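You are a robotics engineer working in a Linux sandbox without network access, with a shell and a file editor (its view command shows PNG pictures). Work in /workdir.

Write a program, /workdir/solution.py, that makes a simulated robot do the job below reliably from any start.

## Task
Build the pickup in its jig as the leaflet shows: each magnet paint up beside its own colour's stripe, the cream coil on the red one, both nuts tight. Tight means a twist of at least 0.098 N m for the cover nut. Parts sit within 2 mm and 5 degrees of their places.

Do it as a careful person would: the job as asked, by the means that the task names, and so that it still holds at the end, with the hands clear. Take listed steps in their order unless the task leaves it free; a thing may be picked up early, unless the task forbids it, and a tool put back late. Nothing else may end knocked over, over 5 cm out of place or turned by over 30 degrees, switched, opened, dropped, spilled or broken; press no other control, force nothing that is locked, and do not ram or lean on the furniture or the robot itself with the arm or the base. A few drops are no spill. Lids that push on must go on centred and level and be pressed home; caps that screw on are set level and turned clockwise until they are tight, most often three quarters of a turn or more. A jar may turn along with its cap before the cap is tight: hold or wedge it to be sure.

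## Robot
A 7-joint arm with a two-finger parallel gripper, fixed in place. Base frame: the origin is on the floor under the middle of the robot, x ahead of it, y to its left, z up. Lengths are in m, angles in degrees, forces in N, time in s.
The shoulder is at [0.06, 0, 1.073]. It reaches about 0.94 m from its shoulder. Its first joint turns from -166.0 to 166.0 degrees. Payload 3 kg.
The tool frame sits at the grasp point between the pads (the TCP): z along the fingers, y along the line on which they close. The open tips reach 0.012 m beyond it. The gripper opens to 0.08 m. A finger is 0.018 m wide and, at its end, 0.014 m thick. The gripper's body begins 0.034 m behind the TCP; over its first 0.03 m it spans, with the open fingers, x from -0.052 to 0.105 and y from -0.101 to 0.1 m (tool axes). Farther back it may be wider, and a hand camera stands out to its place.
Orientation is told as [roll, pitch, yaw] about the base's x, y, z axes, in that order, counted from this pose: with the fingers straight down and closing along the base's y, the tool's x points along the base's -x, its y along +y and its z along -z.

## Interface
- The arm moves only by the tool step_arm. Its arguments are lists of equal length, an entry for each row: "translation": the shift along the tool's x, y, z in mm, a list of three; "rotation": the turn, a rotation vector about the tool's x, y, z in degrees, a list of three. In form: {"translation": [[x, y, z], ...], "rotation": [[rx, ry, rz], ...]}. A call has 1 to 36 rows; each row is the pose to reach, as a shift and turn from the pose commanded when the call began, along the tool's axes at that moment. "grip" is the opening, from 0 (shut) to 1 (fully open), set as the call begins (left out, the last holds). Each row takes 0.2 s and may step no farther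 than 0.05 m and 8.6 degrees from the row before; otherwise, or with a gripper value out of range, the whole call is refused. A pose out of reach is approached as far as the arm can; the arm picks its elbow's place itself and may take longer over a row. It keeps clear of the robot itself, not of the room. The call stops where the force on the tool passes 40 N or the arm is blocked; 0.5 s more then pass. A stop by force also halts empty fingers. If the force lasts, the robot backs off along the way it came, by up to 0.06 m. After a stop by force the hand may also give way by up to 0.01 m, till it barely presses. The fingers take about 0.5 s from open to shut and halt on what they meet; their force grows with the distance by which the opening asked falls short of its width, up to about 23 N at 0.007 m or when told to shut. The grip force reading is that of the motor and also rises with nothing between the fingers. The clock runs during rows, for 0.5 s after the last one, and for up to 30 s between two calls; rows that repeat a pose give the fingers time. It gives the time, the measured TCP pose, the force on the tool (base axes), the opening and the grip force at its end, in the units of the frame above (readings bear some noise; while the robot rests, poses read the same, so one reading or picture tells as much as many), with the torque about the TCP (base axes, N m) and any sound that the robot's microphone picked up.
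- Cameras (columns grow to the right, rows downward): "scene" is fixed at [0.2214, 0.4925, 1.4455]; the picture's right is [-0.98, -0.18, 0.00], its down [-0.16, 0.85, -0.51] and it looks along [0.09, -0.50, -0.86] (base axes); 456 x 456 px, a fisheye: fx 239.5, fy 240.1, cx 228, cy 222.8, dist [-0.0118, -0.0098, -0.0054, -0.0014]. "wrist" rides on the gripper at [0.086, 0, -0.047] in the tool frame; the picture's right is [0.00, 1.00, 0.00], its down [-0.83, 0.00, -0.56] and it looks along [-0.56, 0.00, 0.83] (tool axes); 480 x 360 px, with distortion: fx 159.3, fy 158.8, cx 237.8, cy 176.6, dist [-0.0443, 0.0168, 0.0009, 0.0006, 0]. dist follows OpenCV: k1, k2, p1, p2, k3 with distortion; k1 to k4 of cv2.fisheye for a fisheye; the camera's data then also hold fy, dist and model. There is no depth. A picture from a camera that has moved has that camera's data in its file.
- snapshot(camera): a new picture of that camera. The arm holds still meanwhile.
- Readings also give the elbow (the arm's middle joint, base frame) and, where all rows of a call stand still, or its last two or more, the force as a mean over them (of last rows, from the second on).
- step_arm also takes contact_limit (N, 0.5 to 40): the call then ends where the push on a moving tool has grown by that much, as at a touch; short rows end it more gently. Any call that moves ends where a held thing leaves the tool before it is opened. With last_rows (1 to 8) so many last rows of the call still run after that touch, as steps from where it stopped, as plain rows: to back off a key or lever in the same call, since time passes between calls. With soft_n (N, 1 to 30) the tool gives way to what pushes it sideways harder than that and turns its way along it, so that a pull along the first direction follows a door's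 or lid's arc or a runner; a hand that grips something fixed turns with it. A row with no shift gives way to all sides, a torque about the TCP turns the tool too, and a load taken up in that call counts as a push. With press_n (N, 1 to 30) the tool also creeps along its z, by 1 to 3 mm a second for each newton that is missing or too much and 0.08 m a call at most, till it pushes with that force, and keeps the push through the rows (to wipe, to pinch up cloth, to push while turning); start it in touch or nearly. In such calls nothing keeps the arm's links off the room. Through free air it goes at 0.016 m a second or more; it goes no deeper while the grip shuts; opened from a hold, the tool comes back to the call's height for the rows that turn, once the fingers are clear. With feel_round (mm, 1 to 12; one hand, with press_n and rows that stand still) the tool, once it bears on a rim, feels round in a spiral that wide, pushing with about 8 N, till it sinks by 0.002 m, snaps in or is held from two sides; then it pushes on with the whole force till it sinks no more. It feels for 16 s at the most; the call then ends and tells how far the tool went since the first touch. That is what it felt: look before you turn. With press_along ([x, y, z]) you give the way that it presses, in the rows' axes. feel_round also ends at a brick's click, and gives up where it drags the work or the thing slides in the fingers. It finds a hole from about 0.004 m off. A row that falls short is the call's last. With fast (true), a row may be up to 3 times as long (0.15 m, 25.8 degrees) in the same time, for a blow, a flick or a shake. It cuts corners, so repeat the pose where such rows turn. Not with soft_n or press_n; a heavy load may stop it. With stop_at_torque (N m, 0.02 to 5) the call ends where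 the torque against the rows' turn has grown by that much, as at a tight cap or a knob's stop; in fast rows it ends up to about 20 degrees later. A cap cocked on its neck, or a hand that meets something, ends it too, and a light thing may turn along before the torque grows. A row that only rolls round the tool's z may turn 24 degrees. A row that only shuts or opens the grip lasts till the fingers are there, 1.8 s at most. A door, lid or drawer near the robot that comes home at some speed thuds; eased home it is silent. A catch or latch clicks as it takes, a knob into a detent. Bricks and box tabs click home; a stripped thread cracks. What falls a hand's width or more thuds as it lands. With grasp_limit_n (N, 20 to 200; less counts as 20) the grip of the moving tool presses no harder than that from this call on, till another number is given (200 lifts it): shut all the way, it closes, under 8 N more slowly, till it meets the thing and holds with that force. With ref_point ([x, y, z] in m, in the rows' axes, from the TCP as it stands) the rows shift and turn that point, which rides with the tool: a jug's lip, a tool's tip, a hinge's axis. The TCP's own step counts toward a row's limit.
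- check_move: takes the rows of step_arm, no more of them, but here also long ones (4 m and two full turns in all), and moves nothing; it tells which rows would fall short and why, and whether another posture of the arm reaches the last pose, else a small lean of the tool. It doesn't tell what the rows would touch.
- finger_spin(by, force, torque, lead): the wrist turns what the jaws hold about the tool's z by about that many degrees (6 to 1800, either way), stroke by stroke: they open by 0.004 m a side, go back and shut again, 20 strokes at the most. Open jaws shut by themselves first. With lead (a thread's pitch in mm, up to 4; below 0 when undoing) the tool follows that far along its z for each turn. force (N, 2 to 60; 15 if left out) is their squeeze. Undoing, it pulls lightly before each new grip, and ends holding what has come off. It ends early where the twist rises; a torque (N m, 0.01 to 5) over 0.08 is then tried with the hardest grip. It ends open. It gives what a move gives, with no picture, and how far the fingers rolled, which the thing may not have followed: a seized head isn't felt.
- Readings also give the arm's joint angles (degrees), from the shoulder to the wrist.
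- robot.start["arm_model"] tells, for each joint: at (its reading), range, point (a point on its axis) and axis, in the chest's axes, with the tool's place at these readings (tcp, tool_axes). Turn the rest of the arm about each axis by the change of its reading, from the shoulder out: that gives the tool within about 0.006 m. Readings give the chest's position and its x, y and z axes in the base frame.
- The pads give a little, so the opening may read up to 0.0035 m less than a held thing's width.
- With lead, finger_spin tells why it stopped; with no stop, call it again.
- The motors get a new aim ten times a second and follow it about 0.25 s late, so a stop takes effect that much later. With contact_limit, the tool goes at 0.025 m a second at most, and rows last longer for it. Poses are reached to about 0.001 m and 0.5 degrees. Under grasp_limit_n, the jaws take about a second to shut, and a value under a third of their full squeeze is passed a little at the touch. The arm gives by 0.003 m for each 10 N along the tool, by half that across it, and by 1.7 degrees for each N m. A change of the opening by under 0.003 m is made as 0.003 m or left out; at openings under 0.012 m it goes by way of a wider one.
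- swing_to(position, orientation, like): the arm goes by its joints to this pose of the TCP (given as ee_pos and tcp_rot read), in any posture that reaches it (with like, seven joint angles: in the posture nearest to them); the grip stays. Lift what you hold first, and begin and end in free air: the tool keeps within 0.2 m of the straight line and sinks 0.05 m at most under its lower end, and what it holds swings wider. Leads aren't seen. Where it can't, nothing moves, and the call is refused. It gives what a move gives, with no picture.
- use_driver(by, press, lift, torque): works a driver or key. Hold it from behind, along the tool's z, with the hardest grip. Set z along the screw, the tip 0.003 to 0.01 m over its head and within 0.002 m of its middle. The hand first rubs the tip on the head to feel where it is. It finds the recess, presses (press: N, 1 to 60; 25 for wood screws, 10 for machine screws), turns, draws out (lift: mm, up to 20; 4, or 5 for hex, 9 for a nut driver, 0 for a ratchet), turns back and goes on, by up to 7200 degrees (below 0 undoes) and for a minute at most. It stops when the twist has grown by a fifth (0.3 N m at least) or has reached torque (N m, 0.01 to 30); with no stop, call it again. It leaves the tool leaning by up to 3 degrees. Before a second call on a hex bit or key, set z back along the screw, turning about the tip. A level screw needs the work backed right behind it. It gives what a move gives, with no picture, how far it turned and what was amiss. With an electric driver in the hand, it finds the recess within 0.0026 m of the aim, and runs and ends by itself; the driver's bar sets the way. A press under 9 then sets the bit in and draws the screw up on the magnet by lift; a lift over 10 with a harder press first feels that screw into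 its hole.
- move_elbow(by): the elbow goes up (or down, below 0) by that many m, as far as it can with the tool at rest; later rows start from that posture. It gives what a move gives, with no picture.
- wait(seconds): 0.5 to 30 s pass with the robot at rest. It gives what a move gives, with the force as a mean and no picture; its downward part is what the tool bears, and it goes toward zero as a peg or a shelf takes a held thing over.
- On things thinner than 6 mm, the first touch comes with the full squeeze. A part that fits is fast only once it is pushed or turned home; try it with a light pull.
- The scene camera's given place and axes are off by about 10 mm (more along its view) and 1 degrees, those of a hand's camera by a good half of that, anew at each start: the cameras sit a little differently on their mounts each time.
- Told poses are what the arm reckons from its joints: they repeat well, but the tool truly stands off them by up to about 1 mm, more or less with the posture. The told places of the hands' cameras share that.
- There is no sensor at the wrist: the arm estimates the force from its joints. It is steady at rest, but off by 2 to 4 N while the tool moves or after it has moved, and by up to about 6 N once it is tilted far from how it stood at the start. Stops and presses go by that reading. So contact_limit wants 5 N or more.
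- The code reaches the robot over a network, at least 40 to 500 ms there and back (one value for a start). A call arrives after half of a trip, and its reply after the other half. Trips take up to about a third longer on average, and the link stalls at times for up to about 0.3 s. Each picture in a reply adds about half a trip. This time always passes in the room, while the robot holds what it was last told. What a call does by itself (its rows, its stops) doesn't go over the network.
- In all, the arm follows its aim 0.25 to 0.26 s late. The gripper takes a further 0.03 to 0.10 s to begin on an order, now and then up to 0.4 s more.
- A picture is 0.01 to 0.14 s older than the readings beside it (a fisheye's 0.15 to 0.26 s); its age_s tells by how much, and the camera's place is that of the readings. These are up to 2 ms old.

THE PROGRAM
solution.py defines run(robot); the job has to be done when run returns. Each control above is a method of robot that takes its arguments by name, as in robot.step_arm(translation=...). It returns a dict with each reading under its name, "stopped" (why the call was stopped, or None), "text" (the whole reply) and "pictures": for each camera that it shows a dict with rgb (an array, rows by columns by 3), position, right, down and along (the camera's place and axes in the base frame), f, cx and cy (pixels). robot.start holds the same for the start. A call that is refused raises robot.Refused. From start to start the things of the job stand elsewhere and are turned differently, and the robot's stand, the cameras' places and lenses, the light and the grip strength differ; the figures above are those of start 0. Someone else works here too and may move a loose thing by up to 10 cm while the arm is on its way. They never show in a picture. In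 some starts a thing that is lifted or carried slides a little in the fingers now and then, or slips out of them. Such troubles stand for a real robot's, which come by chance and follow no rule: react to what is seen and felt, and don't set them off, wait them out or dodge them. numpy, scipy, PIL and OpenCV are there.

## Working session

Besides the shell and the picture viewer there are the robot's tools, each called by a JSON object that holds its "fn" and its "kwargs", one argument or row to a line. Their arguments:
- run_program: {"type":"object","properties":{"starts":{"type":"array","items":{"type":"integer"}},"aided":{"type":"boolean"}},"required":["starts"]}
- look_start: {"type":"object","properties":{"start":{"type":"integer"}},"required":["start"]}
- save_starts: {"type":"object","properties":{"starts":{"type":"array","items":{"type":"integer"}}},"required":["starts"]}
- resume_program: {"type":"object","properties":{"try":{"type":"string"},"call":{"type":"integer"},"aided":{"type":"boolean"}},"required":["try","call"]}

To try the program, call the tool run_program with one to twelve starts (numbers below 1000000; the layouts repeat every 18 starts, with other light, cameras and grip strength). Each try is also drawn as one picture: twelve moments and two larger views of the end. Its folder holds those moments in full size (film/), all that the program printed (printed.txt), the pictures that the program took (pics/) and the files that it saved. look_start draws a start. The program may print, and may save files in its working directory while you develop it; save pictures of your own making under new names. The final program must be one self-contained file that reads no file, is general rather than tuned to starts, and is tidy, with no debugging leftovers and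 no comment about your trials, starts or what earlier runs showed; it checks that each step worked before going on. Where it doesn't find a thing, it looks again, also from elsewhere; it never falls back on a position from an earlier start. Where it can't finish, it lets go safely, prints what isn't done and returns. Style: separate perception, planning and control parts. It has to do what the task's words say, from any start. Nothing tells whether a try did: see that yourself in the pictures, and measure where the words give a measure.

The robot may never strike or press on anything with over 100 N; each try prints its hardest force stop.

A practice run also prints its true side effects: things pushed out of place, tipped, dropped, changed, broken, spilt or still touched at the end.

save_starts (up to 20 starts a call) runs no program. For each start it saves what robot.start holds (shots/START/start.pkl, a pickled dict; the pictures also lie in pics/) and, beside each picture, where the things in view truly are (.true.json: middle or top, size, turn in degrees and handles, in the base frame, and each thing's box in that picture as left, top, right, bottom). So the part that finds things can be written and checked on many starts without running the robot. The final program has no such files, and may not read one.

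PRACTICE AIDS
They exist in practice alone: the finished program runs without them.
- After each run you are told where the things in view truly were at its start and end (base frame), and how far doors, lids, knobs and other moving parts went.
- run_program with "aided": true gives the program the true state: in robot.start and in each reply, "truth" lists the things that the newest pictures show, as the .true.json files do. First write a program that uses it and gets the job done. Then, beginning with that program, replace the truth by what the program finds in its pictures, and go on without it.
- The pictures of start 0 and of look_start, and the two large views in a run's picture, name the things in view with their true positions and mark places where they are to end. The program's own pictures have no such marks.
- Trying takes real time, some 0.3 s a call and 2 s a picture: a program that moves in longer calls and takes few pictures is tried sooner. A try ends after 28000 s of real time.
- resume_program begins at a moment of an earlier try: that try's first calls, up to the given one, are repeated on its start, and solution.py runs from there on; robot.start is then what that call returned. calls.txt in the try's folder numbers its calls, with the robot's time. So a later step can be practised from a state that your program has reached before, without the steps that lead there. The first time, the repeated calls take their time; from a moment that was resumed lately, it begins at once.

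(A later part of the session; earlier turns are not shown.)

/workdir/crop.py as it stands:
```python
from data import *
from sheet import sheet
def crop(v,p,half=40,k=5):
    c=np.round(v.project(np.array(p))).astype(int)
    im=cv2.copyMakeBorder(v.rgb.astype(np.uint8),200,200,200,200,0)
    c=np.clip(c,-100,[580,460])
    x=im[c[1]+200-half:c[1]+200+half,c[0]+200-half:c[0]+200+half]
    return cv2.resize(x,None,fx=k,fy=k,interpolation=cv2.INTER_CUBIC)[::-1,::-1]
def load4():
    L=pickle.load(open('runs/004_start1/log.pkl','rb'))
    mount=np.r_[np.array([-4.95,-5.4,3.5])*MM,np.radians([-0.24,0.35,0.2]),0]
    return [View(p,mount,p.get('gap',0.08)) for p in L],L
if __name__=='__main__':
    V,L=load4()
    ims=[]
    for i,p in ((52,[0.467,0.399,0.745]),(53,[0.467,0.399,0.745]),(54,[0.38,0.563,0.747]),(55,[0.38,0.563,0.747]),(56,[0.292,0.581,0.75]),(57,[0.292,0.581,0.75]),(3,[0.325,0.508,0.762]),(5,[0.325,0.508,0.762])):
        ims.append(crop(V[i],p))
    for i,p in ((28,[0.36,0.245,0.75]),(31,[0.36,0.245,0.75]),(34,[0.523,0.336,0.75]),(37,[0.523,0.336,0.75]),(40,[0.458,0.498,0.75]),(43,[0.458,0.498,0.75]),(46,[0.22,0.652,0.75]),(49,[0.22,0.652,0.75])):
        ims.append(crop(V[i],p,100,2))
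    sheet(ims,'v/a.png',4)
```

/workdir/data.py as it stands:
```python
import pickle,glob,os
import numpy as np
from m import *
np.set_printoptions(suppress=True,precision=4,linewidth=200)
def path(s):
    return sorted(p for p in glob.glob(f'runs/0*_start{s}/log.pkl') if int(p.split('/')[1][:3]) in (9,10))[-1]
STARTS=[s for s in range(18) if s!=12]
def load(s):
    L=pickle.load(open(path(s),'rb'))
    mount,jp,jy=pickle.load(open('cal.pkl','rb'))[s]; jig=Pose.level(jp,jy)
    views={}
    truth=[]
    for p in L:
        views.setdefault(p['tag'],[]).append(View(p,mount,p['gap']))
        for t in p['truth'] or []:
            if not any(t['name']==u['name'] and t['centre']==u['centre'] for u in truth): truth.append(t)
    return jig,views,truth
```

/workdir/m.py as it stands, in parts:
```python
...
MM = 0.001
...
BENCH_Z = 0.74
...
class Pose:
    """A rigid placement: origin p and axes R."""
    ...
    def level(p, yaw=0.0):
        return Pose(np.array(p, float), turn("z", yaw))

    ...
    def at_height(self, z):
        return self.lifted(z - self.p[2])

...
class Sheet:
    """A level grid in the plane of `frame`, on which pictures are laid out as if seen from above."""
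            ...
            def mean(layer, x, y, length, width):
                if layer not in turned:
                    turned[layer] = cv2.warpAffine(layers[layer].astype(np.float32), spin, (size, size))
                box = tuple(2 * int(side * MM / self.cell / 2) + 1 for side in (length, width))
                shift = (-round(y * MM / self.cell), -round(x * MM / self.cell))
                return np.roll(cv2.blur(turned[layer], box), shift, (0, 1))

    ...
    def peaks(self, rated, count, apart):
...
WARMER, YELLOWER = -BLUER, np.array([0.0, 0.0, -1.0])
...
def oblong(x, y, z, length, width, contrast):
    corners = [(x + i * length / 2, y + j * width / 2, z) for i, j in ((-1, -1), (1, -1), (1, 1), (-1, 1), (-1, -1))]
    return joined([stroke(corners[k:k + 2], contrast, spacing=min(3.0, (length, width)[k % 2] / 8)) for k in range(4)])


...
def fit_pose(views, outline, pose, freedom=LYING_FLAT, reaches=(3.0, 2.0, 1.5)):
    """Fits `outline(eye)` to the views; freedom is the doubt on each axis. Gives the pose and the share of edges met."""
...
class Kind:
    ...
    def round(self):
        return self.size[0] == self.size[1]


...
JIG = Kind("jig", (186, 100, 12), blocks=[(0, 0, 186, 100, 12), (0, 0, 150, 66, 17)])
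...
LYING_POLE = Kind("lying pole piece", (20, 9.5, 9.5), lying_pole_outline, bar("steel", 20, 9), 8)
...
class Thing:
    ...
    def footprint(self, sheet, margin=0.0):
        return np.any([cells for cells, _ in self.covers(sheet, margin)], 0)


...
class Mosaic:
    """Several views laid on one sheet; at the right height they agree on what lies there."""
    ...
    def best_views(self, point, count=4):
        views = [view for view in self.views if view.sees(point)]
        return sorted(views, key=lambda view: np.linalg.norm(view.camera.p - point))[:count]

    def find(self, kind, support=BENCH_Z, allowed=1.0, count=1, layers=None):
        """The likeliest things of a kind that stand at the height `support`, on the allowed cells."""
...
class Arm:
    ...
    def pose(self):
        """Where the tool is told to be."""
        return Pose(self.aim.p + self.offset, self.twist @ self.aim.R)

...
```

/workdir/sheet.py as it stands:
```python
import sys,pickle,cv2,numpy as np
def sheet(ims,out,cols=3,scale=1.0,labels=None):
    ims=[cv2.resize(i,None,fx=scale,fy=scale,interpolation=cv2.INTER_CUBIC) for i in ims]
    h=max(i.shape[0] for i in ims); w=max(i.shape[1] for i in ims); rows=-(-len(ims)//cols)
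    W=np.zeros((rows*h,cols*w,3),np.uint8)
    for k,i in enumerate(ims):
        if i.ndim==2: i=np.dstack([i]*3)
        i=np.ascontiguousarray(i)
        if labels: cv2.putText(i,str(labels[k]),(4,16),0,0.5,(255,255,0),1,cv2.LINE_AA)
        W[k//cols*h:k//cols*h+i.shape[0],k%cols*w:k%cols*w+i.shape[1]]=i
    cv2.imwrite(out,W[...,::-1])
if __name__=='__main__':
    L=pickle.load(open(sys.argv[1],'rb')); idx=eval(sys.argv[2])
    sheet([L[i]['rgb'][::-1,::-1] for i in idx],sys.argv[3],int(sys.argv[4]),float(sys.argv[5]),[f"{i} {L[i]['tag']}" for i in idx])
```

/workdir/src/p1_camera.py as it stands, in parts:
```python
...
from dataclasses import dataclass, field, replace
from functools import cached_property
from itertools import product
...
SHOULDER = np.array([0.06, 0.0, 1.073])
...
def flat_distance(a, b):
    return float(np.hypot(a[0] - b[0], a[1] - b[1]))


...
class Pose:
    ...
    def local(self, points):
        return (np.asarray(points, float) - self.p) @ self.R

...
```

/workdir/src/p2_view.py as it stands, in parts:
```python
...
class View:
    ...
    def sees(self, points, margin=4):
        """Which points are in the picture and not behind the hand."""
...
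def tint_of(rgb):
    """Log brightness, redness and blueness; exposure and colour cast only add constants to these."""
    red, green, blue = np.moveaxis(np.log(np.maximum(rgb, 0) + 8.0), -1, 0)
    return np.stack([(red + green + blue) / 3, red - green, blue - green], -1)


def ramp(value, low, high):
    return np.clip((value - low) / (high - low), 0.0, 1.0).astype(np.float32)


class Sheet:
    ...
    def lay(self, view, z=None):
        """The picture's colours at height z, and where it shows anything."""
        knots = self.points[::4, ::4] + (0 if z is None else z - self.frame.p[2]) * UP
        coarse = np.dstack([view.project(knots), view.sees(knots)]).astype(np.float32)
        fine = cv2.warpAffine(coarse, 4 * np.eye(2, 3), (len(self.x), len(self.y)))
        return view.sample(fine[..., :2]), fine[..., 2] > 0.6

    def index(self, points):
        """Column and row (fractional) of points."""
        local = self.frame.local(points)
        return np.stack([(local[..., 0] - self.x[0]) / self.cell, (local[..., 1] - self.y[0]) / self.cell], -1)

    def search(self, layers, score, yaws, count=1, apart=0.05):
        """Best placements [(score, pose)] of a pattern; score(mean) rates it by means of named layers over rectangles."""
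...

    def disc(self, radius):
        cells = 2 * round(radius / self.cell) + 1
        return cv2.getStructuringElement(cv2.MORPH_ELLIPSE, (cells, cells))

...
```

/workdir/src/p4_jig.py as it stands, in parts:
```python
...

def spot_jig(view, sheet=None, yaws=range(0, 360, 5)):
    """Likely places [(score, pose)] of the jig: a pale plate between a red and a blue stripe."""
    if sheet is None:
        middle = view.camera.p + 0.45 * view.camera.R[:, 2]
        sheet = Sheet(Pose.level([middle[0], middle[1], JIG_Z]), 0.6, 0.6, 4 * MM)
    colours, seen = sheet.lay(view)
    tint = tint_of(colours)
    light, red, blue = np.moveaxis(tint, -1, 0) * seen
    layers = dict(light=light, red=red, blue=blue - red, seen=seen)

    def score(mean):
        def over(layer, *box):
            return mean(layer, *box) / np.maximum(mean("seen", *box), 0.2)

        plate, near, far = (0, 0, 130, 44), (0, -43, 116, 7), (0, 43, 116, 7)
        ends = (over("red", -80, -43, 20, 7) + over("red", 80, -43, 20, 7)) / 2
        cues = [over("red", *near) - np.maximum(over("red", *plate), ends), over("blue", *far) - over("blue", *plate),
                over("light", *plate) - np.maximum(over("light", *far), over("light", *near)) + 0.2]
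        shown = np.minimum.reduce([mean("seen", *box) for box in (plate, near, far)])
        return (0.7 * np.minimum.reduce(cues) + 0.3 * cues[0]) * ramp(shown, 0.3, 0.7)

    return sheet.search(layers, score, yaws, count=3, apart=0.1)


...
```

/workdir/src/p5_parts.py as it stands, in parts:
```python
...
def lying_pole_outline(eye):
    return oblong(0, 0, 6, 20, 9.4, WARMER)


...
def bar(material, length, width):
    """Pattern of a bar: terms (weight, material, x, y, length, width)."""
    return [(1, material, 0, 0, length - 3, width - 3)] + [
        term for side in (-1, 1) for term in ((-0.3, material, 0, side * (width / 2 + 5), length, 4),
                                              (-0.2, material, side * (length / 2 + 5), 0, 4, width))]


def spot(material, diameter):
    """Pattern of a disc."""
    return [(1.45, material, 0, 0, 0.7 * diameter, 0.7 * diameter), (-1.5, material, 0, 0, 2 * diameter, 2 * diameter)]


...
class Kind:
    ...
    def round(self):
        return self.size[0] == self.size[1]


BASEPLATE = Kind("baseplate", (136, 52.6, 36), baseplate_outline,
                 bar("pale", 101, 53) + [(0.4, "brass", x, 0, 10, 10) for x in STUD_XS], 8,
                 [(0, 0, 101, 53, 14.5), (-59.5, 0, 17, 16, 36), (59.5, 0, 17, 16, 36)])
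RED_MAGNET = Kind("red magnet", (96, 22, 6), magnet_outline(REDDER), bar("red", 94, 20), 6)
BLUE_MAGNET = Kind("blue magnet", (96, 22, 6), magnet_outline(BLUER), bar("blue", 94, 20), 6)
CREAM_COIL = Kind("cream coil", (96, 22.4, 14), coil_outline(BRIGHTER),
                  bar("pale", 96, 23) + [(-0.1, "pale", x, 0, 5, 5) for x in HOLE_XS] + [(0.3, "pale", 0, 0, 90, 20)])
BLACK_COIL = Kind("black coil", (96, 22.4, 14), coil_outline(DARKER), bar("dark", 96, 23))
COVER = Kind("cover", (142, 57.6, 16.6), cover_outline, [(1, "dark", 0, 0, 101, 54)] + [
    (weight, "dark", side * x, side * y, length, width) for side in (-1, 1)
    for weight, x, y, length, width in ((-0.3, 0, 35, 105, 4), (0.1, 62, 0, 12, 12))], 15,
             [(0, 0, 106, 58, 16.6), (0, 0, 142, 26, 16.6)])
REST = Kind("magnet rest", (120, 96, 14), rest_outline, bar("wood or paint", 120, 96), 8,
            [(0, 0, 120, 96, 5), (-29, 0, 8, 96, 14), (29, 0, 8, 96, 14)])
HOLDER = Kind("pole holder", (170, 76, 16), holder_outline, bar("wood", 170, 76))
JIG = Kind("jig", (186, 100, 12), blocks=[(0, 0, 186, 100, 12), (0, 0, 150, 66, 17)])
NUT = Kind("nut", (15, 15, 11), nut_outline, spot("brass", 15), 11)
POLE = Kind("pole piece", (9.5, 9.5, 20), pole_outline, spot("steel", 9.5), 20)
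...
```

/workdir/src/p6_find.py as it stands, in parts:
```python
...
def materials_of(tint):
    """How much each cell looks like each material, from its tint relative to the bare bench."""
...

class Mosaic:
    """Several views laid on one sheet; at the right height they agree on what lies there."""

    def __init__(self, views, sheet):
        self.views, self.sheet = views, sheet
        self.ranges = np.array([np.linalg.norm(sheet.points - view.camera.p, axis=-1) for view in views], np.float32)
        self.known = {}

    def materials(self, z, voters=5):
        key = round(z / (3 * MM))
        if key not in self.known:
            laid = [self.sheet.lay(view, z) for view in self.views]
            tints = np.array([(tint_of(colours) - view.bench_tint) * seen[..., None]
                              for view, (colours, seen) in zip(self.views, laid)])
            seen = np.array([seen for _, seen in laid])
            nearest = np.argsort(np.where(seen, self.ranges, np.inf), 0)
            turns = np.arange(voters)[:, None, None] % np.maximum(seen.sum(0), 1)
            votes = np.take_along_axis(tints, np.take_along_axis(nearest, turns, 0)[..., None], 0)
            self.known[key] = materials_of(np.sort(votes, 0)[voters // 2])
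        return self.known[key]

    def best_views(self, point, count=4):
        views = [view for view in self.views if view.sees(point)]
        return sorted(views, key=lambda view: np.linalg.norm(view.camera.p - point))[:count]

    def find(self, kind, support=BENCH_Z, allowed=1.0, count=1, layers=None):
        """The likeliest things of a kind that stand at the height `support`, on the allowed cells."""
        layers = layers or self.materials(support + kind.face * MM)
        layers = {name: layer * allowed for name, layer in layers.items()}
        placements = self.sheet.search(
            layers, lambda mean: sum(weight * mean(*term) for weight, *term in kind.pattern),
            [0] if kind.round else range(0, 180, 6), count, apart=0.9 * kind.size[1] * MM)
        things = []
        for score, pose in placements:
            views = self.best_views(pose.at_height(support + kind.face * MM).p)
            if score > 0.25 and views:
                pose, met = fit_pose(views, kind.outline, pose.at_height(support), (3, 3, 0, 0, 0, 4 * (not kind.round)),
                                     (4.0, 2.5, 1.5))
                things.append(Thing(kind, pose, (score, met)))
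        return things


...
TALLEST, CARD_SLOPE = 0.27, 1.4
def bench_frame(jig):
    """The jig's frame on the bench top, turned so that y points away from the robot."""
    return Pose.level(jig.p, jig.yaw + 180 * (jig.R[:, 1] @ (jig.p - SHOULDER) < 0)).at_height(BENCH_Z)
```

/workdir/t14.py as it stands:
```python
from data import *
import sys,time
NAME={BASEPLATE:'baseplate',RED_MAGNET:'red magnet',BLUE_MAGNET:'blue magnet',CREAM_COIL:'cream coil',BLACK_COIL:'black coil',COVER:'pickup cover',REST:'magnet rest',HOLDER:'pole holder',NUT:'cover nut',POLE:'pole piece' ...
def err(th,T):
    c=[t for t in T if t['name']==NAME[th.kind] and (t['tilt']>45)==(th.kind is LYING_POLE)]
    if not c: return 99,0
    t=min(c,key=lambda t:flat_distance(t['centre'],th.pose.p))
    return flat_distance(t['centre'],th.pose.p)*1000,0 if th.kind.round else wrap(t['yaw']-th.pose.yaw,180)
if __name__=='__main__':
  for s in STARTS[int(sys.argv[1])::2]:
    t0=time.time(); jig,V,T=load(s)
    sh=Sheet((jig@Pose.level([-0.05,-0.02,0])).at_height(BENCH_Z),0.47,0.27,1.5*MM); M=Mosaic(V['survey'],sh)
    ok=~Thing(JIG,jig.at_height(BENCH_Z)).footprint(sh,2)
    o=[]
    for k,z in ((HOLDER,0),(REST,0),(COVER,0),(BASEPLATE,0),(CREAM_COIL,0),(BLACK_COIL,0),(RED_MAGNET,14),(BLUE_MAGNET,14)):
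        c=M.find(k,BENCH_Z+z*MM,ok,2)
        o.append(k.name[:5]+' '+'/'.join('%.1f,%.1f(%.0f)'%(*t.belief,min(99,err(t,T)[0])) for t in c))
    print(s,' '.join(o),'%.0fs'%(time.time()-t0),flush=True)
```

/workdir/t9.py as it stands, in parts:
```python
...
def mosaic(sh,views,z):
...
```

View /workdir/v/a.png

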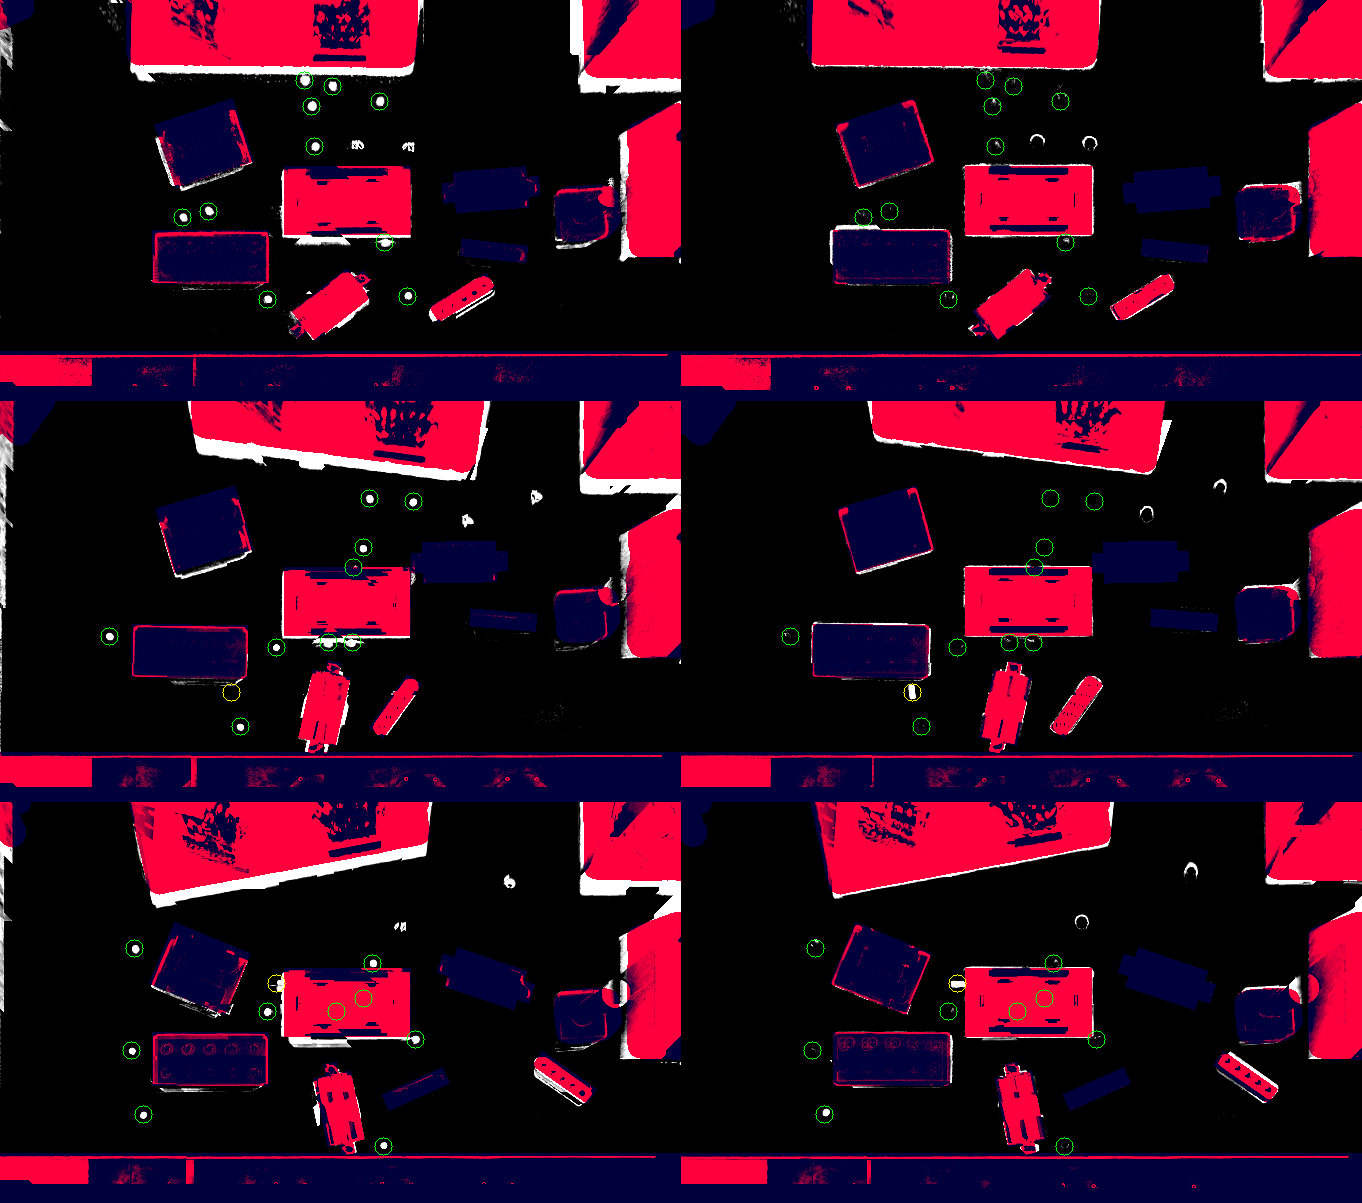

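```bash
cd /workdir && cat > t18.py <<'E'
from t14 import *
from crop import load4
import itertools
cases=[]
for s in (1,3,7,10,11,16,17):
    jig,V,T=load(s); t=[t for t in T if t['name']=='pole piece' and t['tilt']>45][0]
    sh=Sheet(Pose.level(t['centre']).at_height(BENCH_Z),0.02,0.02,1*MM); M=Mosaic(V['survey']+V['cal'],sh)
    ok=~Thing(JIG,jig.at_height(BENCH_Z)).footprint(sh,1)
    th=M.find(LYING_POLE,BENCH_Z,ok)[0]; cases.append((M.best_views(th.pose.p),th.pose)); print(s,t['yaw'],t['size'],th.pose.yaw)
for z,l,w in itertools.product((6,7.5,9),(19,20.5),(6.5,8,9.5)):
    r=[fit_pose(vs,lambda e:oblong(0,0,z,l,w,WARMER),p,(3,3,0,0,0,8),(3,2,1.5))[1] for vs,p in cases]; print(z,l,w,np.round(r,2),np.mean(r).round(2))
E
python t18.py
```

```text
1 139.0 [0.01, 0.01, 0.02] 46.44890654768017
3 -90.0 [0.01, 0.01, 0.02] -4.476335398332566
7 45.0 [0.01, 0.01, 0.02] 133.40108422928824
10 -85.0 [0.01, 0.01, 0.02] 4.39841755063793
11 134.0 [0.01, 0.01, 0.02] 47.93215780372816
16 -135.0 [0.01, 0.01, 0.02] 138.482853305616
17 -136.0 [0.01, 0.01, 0.02] 132.4304178161766
6 19 6.5 [0.59 0.62 0.66 0.72 0.66 0.42 0.53] 0.6
6 19 8 [0.48 0.57 0.74 0.68 0.71 0.52 0.61] 0.62
6 19 9.5 [0.6  0.54 0.66 0.65 0.54 0.48 0.52] 0.57
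6 20.5 6.5 [0.66 0.8  0.47 0.64 0.63 0.49 0.55] 0.61
6 20.5 8 [0.63 0.71 0.53 0.58 0.71 0.63 0.59] 0.63
6 20.5 9.5 [0.67 0.67 0.45 0.61 0.57 0.55 0.48] 0.57
7.5 19 6.5 [0.63 0.61 0.79 0.72 0.68 0.5  0.59] 0.65
7.5 19 8 [0.48 0.57 0.77 0.7  0.64 0.55 0.68] 0.63
7.5 19 9.5 [0.55 0.57 0.71 0.72 0.52 0.49 0.57] 0.59
7.5 20.5 6.5 [0.75 0.8  0.59 0.72 0.62 0.55 0.5 ] 0.65
7.5 20.5 8 [0.7  0.67 0.62 0.62 0.73 0.63 0.49] 0.64
7.5 20.5 9.5 [0.7  0.69 0.57 0.63 0.57 0.56 0.48] 0.6
9 19 6.5 [0.52 0.59 0.67 0.55 0.57 0.62 0.48] 0.57
9 19 8 [0.52 0.59 0.6  0.52 0.55 0.51 0.49] 0.54
9 19 9.5 [0.55 0.56 0.65 0.55 0.38 0.51 0.48] 0.52
9 20.5 6.5 [0.63 0.7  0.59 0.65 0.68 0.55 0.57] 0.62
9 20.5 8 [0.63 0.63 0.47 0.61 0.71 0.55 0.58] 0.6
9 20.5 9.5 [0.6  0.63 0.52 0.6  0.52 0.57 0.58] 0.58
```

```bash
cd /workdir && python - <<'E'
s=open('src/p5_parts.py').read()
s=s.replace("return oblong(0, 0, 6, 20, 9.4, WARMER)","return oblong(0, 0, 7.5, 20, 7.2, WARMER)")
open('src/p5_parts.py','w').write(s)
s=open('src/p4_jig.py').read()
s=s.replace('''def spot_jig(''','''def bench_frame(jig):
    """The jig's frame on the bench top, turned so that y points away from the robot."""
    return Pose.level(jig.p, jig.yaw + 180 * (jig.R[:, 1] @ (jig.p - SHOULDER) < 0)).at_height(BENCH_Z)


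def spot_jig(''')
open('src/p4_jig.py','w').write(s)
s=open('src/p6_find.py').read()
s=s[:s.index('class Mosaic')]+'''class Mosaic:
    """Several views laid on one sheet; at the right height they agree on what lies there."""

    def __init__(self, views, sheet):
        self.views, self.sheet = views, sheet
        self.ranges = np.array([np.linalg.norm(sheet.points - view.camera.p, axis=-1) for view in views], np.float32)
        self.materials, self.clear = cache(self.materials), cache(self.clear)

    def tints(self, height):
        for view in self.views:
            colours, seen = self.sheet.lay(view, BENCH_Z + height * MM)
            yield (tint_of(colours) - view.bench_tint) * seen[..., None], seen

    def materials(self, height, voters=5):
        """What the nearest views agree on, at a height (mm) over the bench."""
        tints, seen = map(np.array, zip(*self.tints(height)))
        nearest = np.argsort(np.where(seen, self.ranges, np.inf), 0)
        turns = np.arange(voters)[:, None, None] % np.maximum(seen.sum(0), 1)
        votes = np.take_along_axis(tints, np.take_along_axis(nearest, turns, 0)[..., None], 0)
        return materials_of(np.sort(votes, 0)[voters // 2])

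    def clear(self, height):
        """The cells at that height through which some view shows the bare bench."""
        bare = np.any([seen & (ranges < 0.45) & (np.abs(cv2.blur(tint[..., 1] - tint[..., 2], (3, 3))) < 0.15)
                       for (tint, seen), ranges in zip(self.tints(height), self.ranges)], 0)
        return self.sheet.opened(bare, 4 * MM)

    def find(self, kind, support, allowed, count=1):
        """The likeliest things of a kind that stand on the allowed cells, `support` mm over the bench."""
        height = support + kind.face
        layers = dict(self.materials(height))
        if kind.small and allowed.any():
            contrast = np.abs(layers["warmth"] - np.median(layers["warmth"][allowed]))
            layers["steel"] = layers["steel"] * ramp(contrast, 0.04, 0.12) * ~self.clear(height)
        placements = self.sheet.search(
            {material: layers[material] * allowed for _, material, *_ in kind.pattern},
            lambda mean: sum(weight * mean(*term) for weight, *term in kind.pattern),
            [0] if kind.round else range(0, 180, 6), count, apart=0.9 * kind.size[1] * MM)
        things = []
        for score, pose in placements:
            face = pose.at_height(BENCH_Z + height * MM).p
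            views = sorted((view for view in self.views if view.sees(face)),
                           key=lambda view: np.linalg.norm(view.camera.p - face))[:4]
            if score > 0.3 and views:
                pose, met = fit_pose(views, kind.outline, pose.at_height(BENCH_Z + support * MM),
                                     (3, 3, 0, 0, 0, 0 if kind.round else 6), (3.5, 2.5, 1.5))
                things.append(Thing(kind, pose, score + met))
        return things


class Survey:
    """What a set of views shows of the bench: the loose parts, and the height of whatever else is there."""

    TALLEST = 0.27
    CARDS_FROM, CARD_SLOPE = 0.14, 1.4    # behind this line stand the leaflets, leaning back

    def __init__(self, views, jig, built, wanted):
        self.sheet = Sheet(bench_frame(jig), 0.51, 0.30, 1.5 * MM)
        self.mosaic = Mosaic(views, self.sheet)
        self.front = int(np.median(np.argmax(self.mosaic.clear(0), 0)))
        self.things = [Thing(JIG, jig.at_height(BENCH_Z)), *built]
        self.find_large([HOLDER, COVER, BASEPLATE, CREAM_COIL, BLACK_COIL, RED_MAGNET, BLUE_MAGNET, REST], wanted)
        self.ground = self.measure_ground()
        self.find_small([NUT], wanted.count(NUT))
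        self.find_small([POLE, LYING_POLE], wanted.count(POLE))

    def of_kind(self, *kinds):
        return [thing for thing in self.things if thing.kind in kinds]

    def footprints(self, things, margin=0.0):
        return np.any([thing.footprint(self.sheet, margin) for thing in things] + [self.sheet.blank()], 0)

    def find_large(self, kinds, wanted):
        for kind in kinds:
            if kind in wanted or kind in (HOLDER, REST):
                allowed = ~self.footprints([thing for thing in self.things if kind is not REST or thing.kind not in MAGNETS])
                found = [thing for support in ((0, REST.size[2]) if kind in MAGNETS else (0,))
                         for thing in self.mosaic.find(kind, support, allowed) if thing.belief > 1.2]
                self.things += sorted(found, key=lambda thing: -thing.belief)[:1]

    def find_small(self, kinds, count):
        """Small parts may be on the bench, on the jig, or on or in the holder."""
        open_ground = self.sheet.shrunk(self.ground == BENCH_Z, 3 * MM)
        supports = [(0, open_ground & ~self.footprints(self.things, 1.0))]
        for base, heights in ((JIG, (12,)), (HOLDER, (10, 16))):
            others = [thing for thing in self.things if thing.kind is not base]
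            supports += [(z, self.footprints(self.of_kind(base), 4.0) & ~self.footprints(others)) for z in heights]
        found = [thing for kind in kinds for support, allowed in supports
                 for thing in self.mosaic.find(kind, support, allowed, count + 4)] if count else []
        chosen = []
        for thing in sorted(found, key=lambda thing: -thing.belief):
            if thing.belief > 1.0 and all(flat_distance(thing.pose.p, other.pose.p) > 9 * MM for other in chosen):
                chosen.append(thing)
        self.things += chosen[:count + 3]

    def measure_ground(self):
        """Heights of all that is bigger than a nut and no known part, carved out by the lines of sight."""
        bulk = ~self.mosaic.clear(0) & ~self.footprints(self.things, 6.0)
        bulk[:self.front + 6] = False
        bulk = standing = self.sheet.opened(bulk, 14 * MM)
        heights = np.zeros(bulk.shape)
        for height in (20, 40, 60, 90, 130):
            heights[standing] = height * MM
            standing = standing & ~self.mosaic.clear(height)
        heights[standing] = self.TALLEST
        cards = np.minimum(self.CARD_SLOPE * self.sheet.cell * np.cumsum(bulk, 0), self.TALLEST) * bulk
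        heights = np.where(self.sheet.y[:, None] > self.CARDS_FROM, cards, heights)
        heights[:self.front] = -BENCH_Z
        return BENCH_Z + heights


'''
open('src/p6_find.py','w').write(s)
s=open('src/p2_view.py').read()
s=s.replace('''    def disc(self, radius):''','''    def blank(self):
        return np.zeros(self.points.shape[:2], bool)

    def shrunk(self, cells, radius):
        return cv2.erode(cells.astype(np.uint8), self.disc(radius)) > 0

    def opened(self, cells, radius):
        """The cells without their parts that are too narrow for a disc."""
        return cv2.morphologyEx(cells.astype(np.uint8), cv2.MORPH_OPEN, self.disc(radius)) > 0

    def disc(self, radius):''')
open('src/p2_view.py','w').write(s)
s=open('src/p5_parts.py').read()
s=s.replace('''        return self.size[0] == self.size[1]
''','''        return self.size[0] == self.size[1]

    @property
    def small(self):
        return self.size[0] <= 20
''')
s=s.replace('''CREAM_COIL = Kind(''','''MAGNETS = (RED_MAGNET, BLUE_MAGNET)
CREAM_COIL = Kind(''')
s=s.replace('bar("red", 94, 20), 6)','bar("red", 94, 20), 6)').replace('spot("brass", 15), 11)','spot("brass", 15), 11)')
open('src/p5_parts.py','w').write(s)
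E
sed -i 's/from functools import cached_property/from functools import cache, cached_property/' src/p1_camera.py; sh mk.sh; cat > t16.py <<'E'
from t14 import *
ALL=[BASEPLATE,RED_MAGNET,BLUE_MAGNET,CREAM_COIL,BLACK_COIL,COVER,NUT,NUT]+[POLE]*10
if __name__=='__main__':
  for s in STARTS[int(sys.argv[1])::2]:
    t0=time.time(); jig,V,T=load(s); S=Survey(V['survey']+[V['cal'][i] for i in (0,4,7)],jig,[],ALL)
    def e(t):
        c=[u for u in T if u['name']==NAME[t.kind] and (u['tilt']>45)==(t.kind is LYING_POLE) and abs(u['foot_top_z'][0]-t.pose.p[2])<0.003]
        return min([flat_distance(u['centre'],t.pose.p)*1000 for u in c]+[99])
    th=S.things[1:]
    tr=[t for t in th if e(t)<5]; fa=[t for t in th if e(t)>=5]
    f=lambda t:f"{t.kind.name[:4]}@{(t.pose.p[2]-BENCH_Z)*1000:.0f}:{t.belief:.2f}"
    print(s,len(tr),'/20',*[f(t) for t in sorted(tr,key=lambda t:t.belief)[:3]],'| up',*[f(t) for t in tr if t.kind.small and t.pose.p[2]>0.745],'| F',*[f(t)+str((jig.local(t.pose.p)[:2]*1000).round()) for t in fa],'%.0fs'%(time.time()-t0),flush=True)
E
python t16.py 0 > o0.txt & python t16.py 1 > o1.txt; wait; cat o0.txt o1.txt
```

```text
0 20 /20 pole@12:1.15 magn@0:1.59 pole@0:1.63 | up pole@12:1.15 | F pole@0:1.23[193. 159.] pole@0:1.19[504. -90.] lyin@0:1.19[360. 189.] 35s
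2 20 /20 magn@0:1.44 pole@0:1.51 pole@12:1.55 | up pole@12:1.58 pole@12:1.55 | F pole@0:1.32[245. 177.] lyin@0:1.27[362. 189.] pole@0:1.20[505. -88.] 26s
4 20 /20 pole@12:1.10 magn@0:1.29 pole@12:1.33 | up pole@12:1.56 pole@12:1.33 pole@12:1.10 | F pole@0:1.29[504. -89.] pole@0:1.10[355. 219.] pole@0:1.09[414.   3.] 27s
6 20 /20 pole@12:1.40 pole@12:1.53 magn@0:1.62 | up pole@12:1.53 pole@12:1.40 | F pole@0:1.20[507. 179.] pole@0:1.16[354. 296.] pole@0:1.13[503. -89.] 27s
8 19 /20 magn@0:1.52 pole@0:1.56 pole@0:1.66 | up | F pole@0:1.36[508. -88.] lyin@10:1.27[-279.  -52.] pole@16:1.23[-248.  -71.] pole@0:1.22[356. 278.] 26s
10 20 /20 magn@0:1.49 lyin@0:1.62 pole@12:1.74 | up pole@12:1.74 | F lyin@0:1.54[176. 198.] pole@0:1.38[503. -89.] lyin@0:1.25[370. 188.] 28s
13 20 /20 pole@12:1.40 magn@0:1.54 pole@0:1.75 | up pole@12:1.40 | F pole@16:1.38[-228.  -71.] pole@0:1.26[503. -89.] pole@0:1.22[305. 155.] 31s
15 18 /20 pole@12:1.39 magn@0:1.45 crea@0:1.60 | up pole@12:1.39 | F pole@0:1.24[354. 292.] pole@0:1.24[503. -90.] pole@10:1.16[-256.  -66.] lyin@0:1.15[ 97. 201.] lyin@0:1.14[359. 188.] 31s
17 19 /20 pole@0:1.48 lyin@0:1.48 pole@0:1.51 | up | F pole@0:1.17[505. -89.] pole@0:1.16[507. 176.] lyin@10:1.13[-278.  -52.] pole@0:1.12[356. 296.] 28s
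1 20 /20 pole@0:1.34 pole@12:1.42 pole@0:1.43 | up pole@12:1.42 | F pole@0:1.31[508. -85.] pole@16:1.29[-227.  -71.] lyin@0:1.24[430. -80.] 36s
3 20 /20 pole@0:1.28 pole@12:1.42 magn@0:1.54 | up pole@12:1.42 | F pole@0:1.23[500. -85.] lyin@0:1.19[262. 194.] lyin@0:1.11[363. 189.] 28s
5 19 /20 pole@12:1.32 pole@0:1.63 pole@0:1.68 | up pole@12:1.32 | F magn@0:1.25[-214.  108.] pole@0:1.32[508. 179.] pole@0:1.28[503. -90.] lyin@0:1.21[370. 188.] 25s
7 20 /20 pole@12:1.38 pole@0:1.42 lyin@0:1.43 | up pole@12:1.59 pole@12:1.38 | F pole@0:1.46[499. -93.] pole@0:1.20[507. 180.] pole@0:1.11[355. 296.] 24s
9 19 /20 pole@12:1.30 pole@12:1.43 magn@0:1.45 | up pole@12:1.43 pole@12:1.30 | F lyin@0:1.35[-193.  194.] pole@0:1.33[503. -90.] pole@0:1.30[261. 209.] pole@0:1.18[505. 178.] 25s
11 20 /20 pole@0:1.50 magn@0:1.55 lyin@0:1.57 | up | F pole@0:1.26[504. -90.] pole@0:1.20[354. 294.] pole@0:1.09[355. 256.] 32s
14 20 /20 magn@0:1.42 pole@12:1.46 pole@0:1.67 | up pole@12:1.46 | F pole@0:1.30[498. -94.] pole@0:1.28[354. 296.] pole@0:1.22[-219.  272.] 30s
16 20 /20 magn@0:1.42 lyin@0:1.47 pole@0:1.53 | up | F pole@0:1.19[503. -89.] pole@0:1.17[506. 178.] pole@0:1.13[355. 283.] 33s
```

```bash
cd /workdir && cat > t17.py <<'E'
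from t14 import *
from crop import crop,sheet
ims=[];lab=[]
for s in (0,4,8,9,15,17):
    jig,V,T=load(s); vs=V['survey']+V['cal']
    for t in T:
        if t['name']!='pole piece': continue
        l=jig.local(t['centre'])*1000
        if (abs(l[0])<105 and abs(l[1])<62) or t['foot_top_z'][0]>0.745:
            p=np.array([*t['centre'][:2],t['foot_top_z'][1]])
            b=sorted([v for v in vs if v.sees(p)],key=lambda v:np.linalg.norm(v.camera.p-p))
            print(s,l.round(),t['foot_top_z'],t['tilt'])
            for v in b[:10:2]: ims.append(crop(v,p,20,4)); lab.append(f'{s} {l[0]:.0f},{l[1]:.0f}')
sheet(ims,'v/a.png',10,1,lab)
E
python t17.py
```

```text
0 [56.  2. 10.] [0.752, 0.772] 0
4 [-44.  18.  10.] [0.752, 0.772] 0
4 [ 16. -33.  10.] [0.752, 0.772] 0
4 [ 45. -12.  10.] [0.752, 0.772] 0
9 [ 50. -13.  10.] [0.752, 0.772] 0
9 [ 36. -47.  10.] [0.752, 0.772] 0
9 [-50. -19.  10.] [0.752, 0.772] 0
15 [ 30. -38.  10.] [0.752, 0.772] 0
15 [-238.  -68.    8.] [0.75, 0.77] 0
15 [-17.  20.  10.] [0.752, 0.772] 0
```

View /workdir/v/a.png

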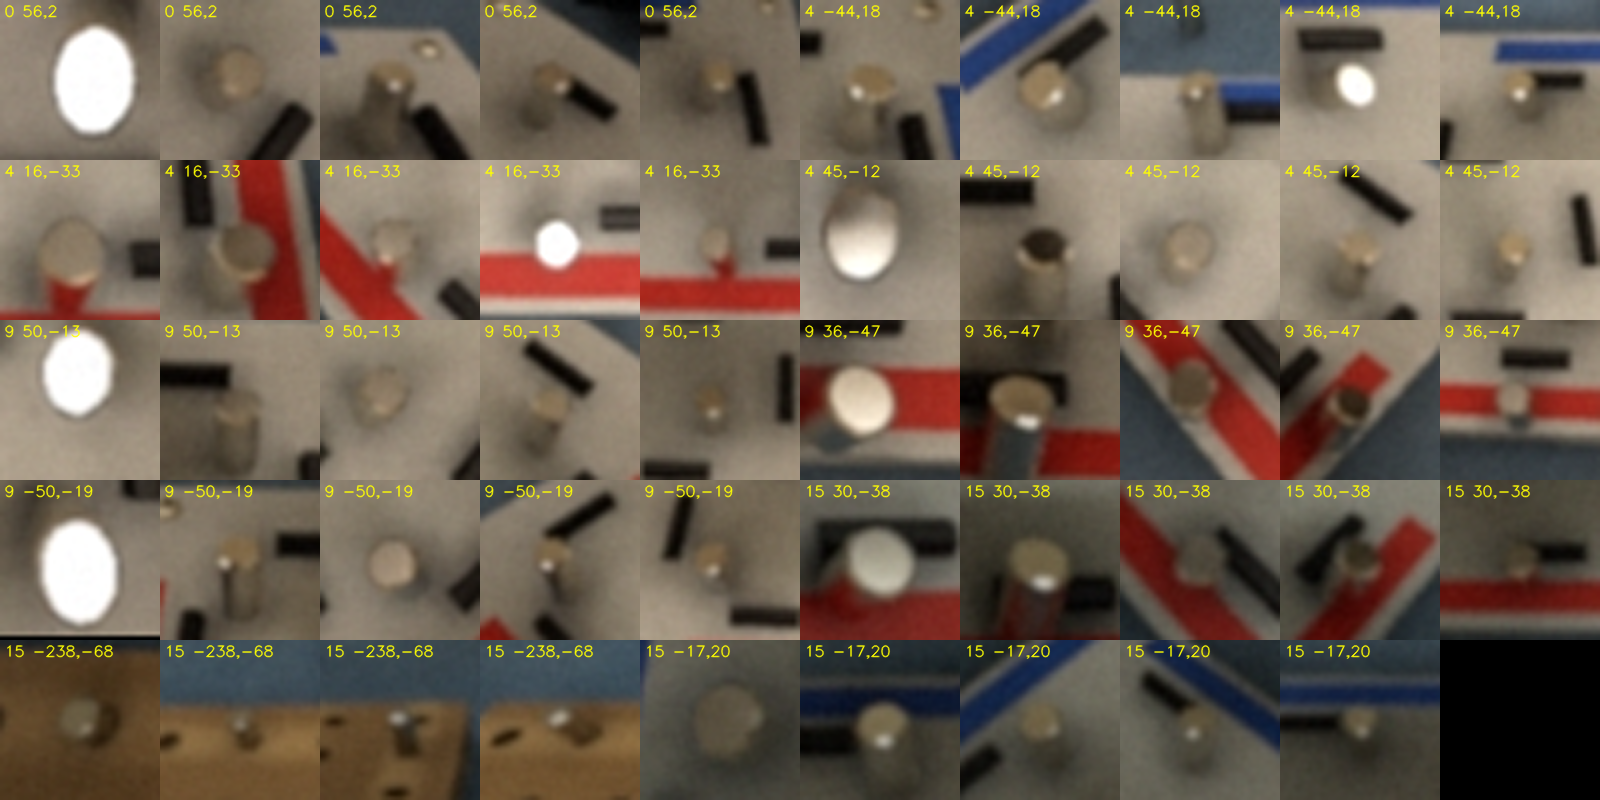

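```bash
cd /workdir && cat > t19.py <<'E'
from t14 import *
from sheet import sheet
def ringscore(views,sh,z,soft,sig=0.7):
    n=int(7*MM/sh.cell); y,x=np.mgrid[-n:n+1,-n:n+1]*sh.cell/MM; r=np.hypot(x,y)+1e-9
    band=np.exp(-0.5*((r-4.6)/0.6)**2); band/=band.sum()
    kc,ks=band*(x*x-y*y)/r**2,band*2*x*y/r**2
    C=0;Sn=0;W=0
    for v in views:
        c,seen=sh.lay(v,z); t=cv2.GaussianBlur(tint_of(c)*np.float32([1,2.5,2.5]),(0,0),sig*MM/sh.cell)
        gy,gx=np.gradient(t,sh.cell/MM,axis=(0,1))
        e=(gx*gx+gy*gy).sum(2)+soft**2
        w=seen*(0.15/np.linalg.norm(sh.points.astype(np.float32)-np.float32(v.camera.p),axis=-1))**2
        C=C+w*(gx*gx-gy*gy).sum(2)/e; Sn=Sn+w*(2*gx*gy).sum(2)/e; W=W+w
    return cv2.filter2D(C/(W+0.2),-1,kc)+cv2.filter2D(Sn/(W+0.2),-1,ks)
if __name__=='__main__':
  ims=[]
  for s in STARTS:
    jig,V,T=load(s); vs=V['survey']+V['cal']
    sh=Sheet(jig,0.1,0.056,0.75*MM)
    tp=[t['centre'] for t in T if t['name']=='pole piece' and t['foot_top_z'][0]>0.751]
    o=[]
    for soft,sig in ((0.02,0.7),(0.04,0.7),(0.01,0.7),(0.02,0.4)):
        R=ringscore(vs,sh,0.772,soft,sig)
        pk=[(v,min([flat_distance(sh.points[p],c) for c in tp]+[1])) for v,p in sh.peaks(R,6,0.008)]
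        o.append(' '.join('%.2f'%v for v,d in pk if d<0.004)+' F %.2f'%max(v for v,d in pk if d>=0.004))
        if soft==0.02 and sig==0.7 and s in (0,4,9,15): ims.append(np.clip(R[::-1]*400,0,255).astype(np.uint8))
    print(s,len(tp),' | '.join(o))
  sheet(ims,'v/a.png',2,2)
E
python t19.py
```

```text
0 1 0.60 F 0.16 | 0.56 F 0.16 | 0.61 F 0.16 | 0.57 F 0.17
1 1 0.55 F 0.17 | 0.52 F 0.16 | 0.56 F 0.17 | 0.51 F 0.15
2 2 0.61 0.61 F 0.20 | 0.59 0.55 F 0.17 | 0.62 0.62 F 0.22 | 0.60 0.59 F 0.18
3 1 0.52 F 0.15 | 0.49 F 0.15 | 0.54 F 0.17 | 0.50 F 0.15
4 3 0.58 0.56 0.51 F 0.18 | 0.53 0.51 0.47 F 0.15 | 0.59 0.58 0.52 F 0.20 | 0.55 0.54 0.52 F 0.16
5 1 0.57 F 0.15 | 0.53 F 0.15 | 0.58 F 0.16 | 0.53 F 0.15
6 2 0.66 0.63 F 0.18 | 0.62 0.58 F 0.15 | 0.67 0.65 F 0.19 | 0.63 0.61 F 0.17
7 2 0.68 0.65 F 0.18 | 0.64 0.61 F 0.15 | 0.69 0.66 F 0.21 | 0.62 0.61 F 0.17
8 0  F 0.16 |  F 0.16 |  F 0.17 |  F 0.16
9 3 0.59 0.59 0.56 F 0.25 | 0.55 0.55 0.53 F 0.24 | 0.61 0.60 0.56 F 0.25 | 0.58 0.57 0.55 F 0.24
10 1 0.71 F 0.16 | 0.70 F 0.15 | 0.72 F 0.16 | 0.71 F 0.15
11 0  F 0.18 |  F 0.15 |  F 0.20 |  F 0.16
13 1 0.65 F 0.14 | 0.64 F 0.13 | 0.66 F 0.16 | 0.65 F 0.14
14 1 0.67 F 0.18 | 0.63 F 0.14 | 0.69 F 0.20 | 0.64 F 0.15
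15 2 0.58 0.55 F 0.31 | 0.54 0.53 F 0.30 | 0.59 0.56 F 0.32 | 0.56 0.54 F 0.29
16 0  F 0.15 |  F 0.15 |  F 0.16 |  F 0.16
17 0  F 0.20 |  F 0.19 |  F 0.20 |  F 0.18
```

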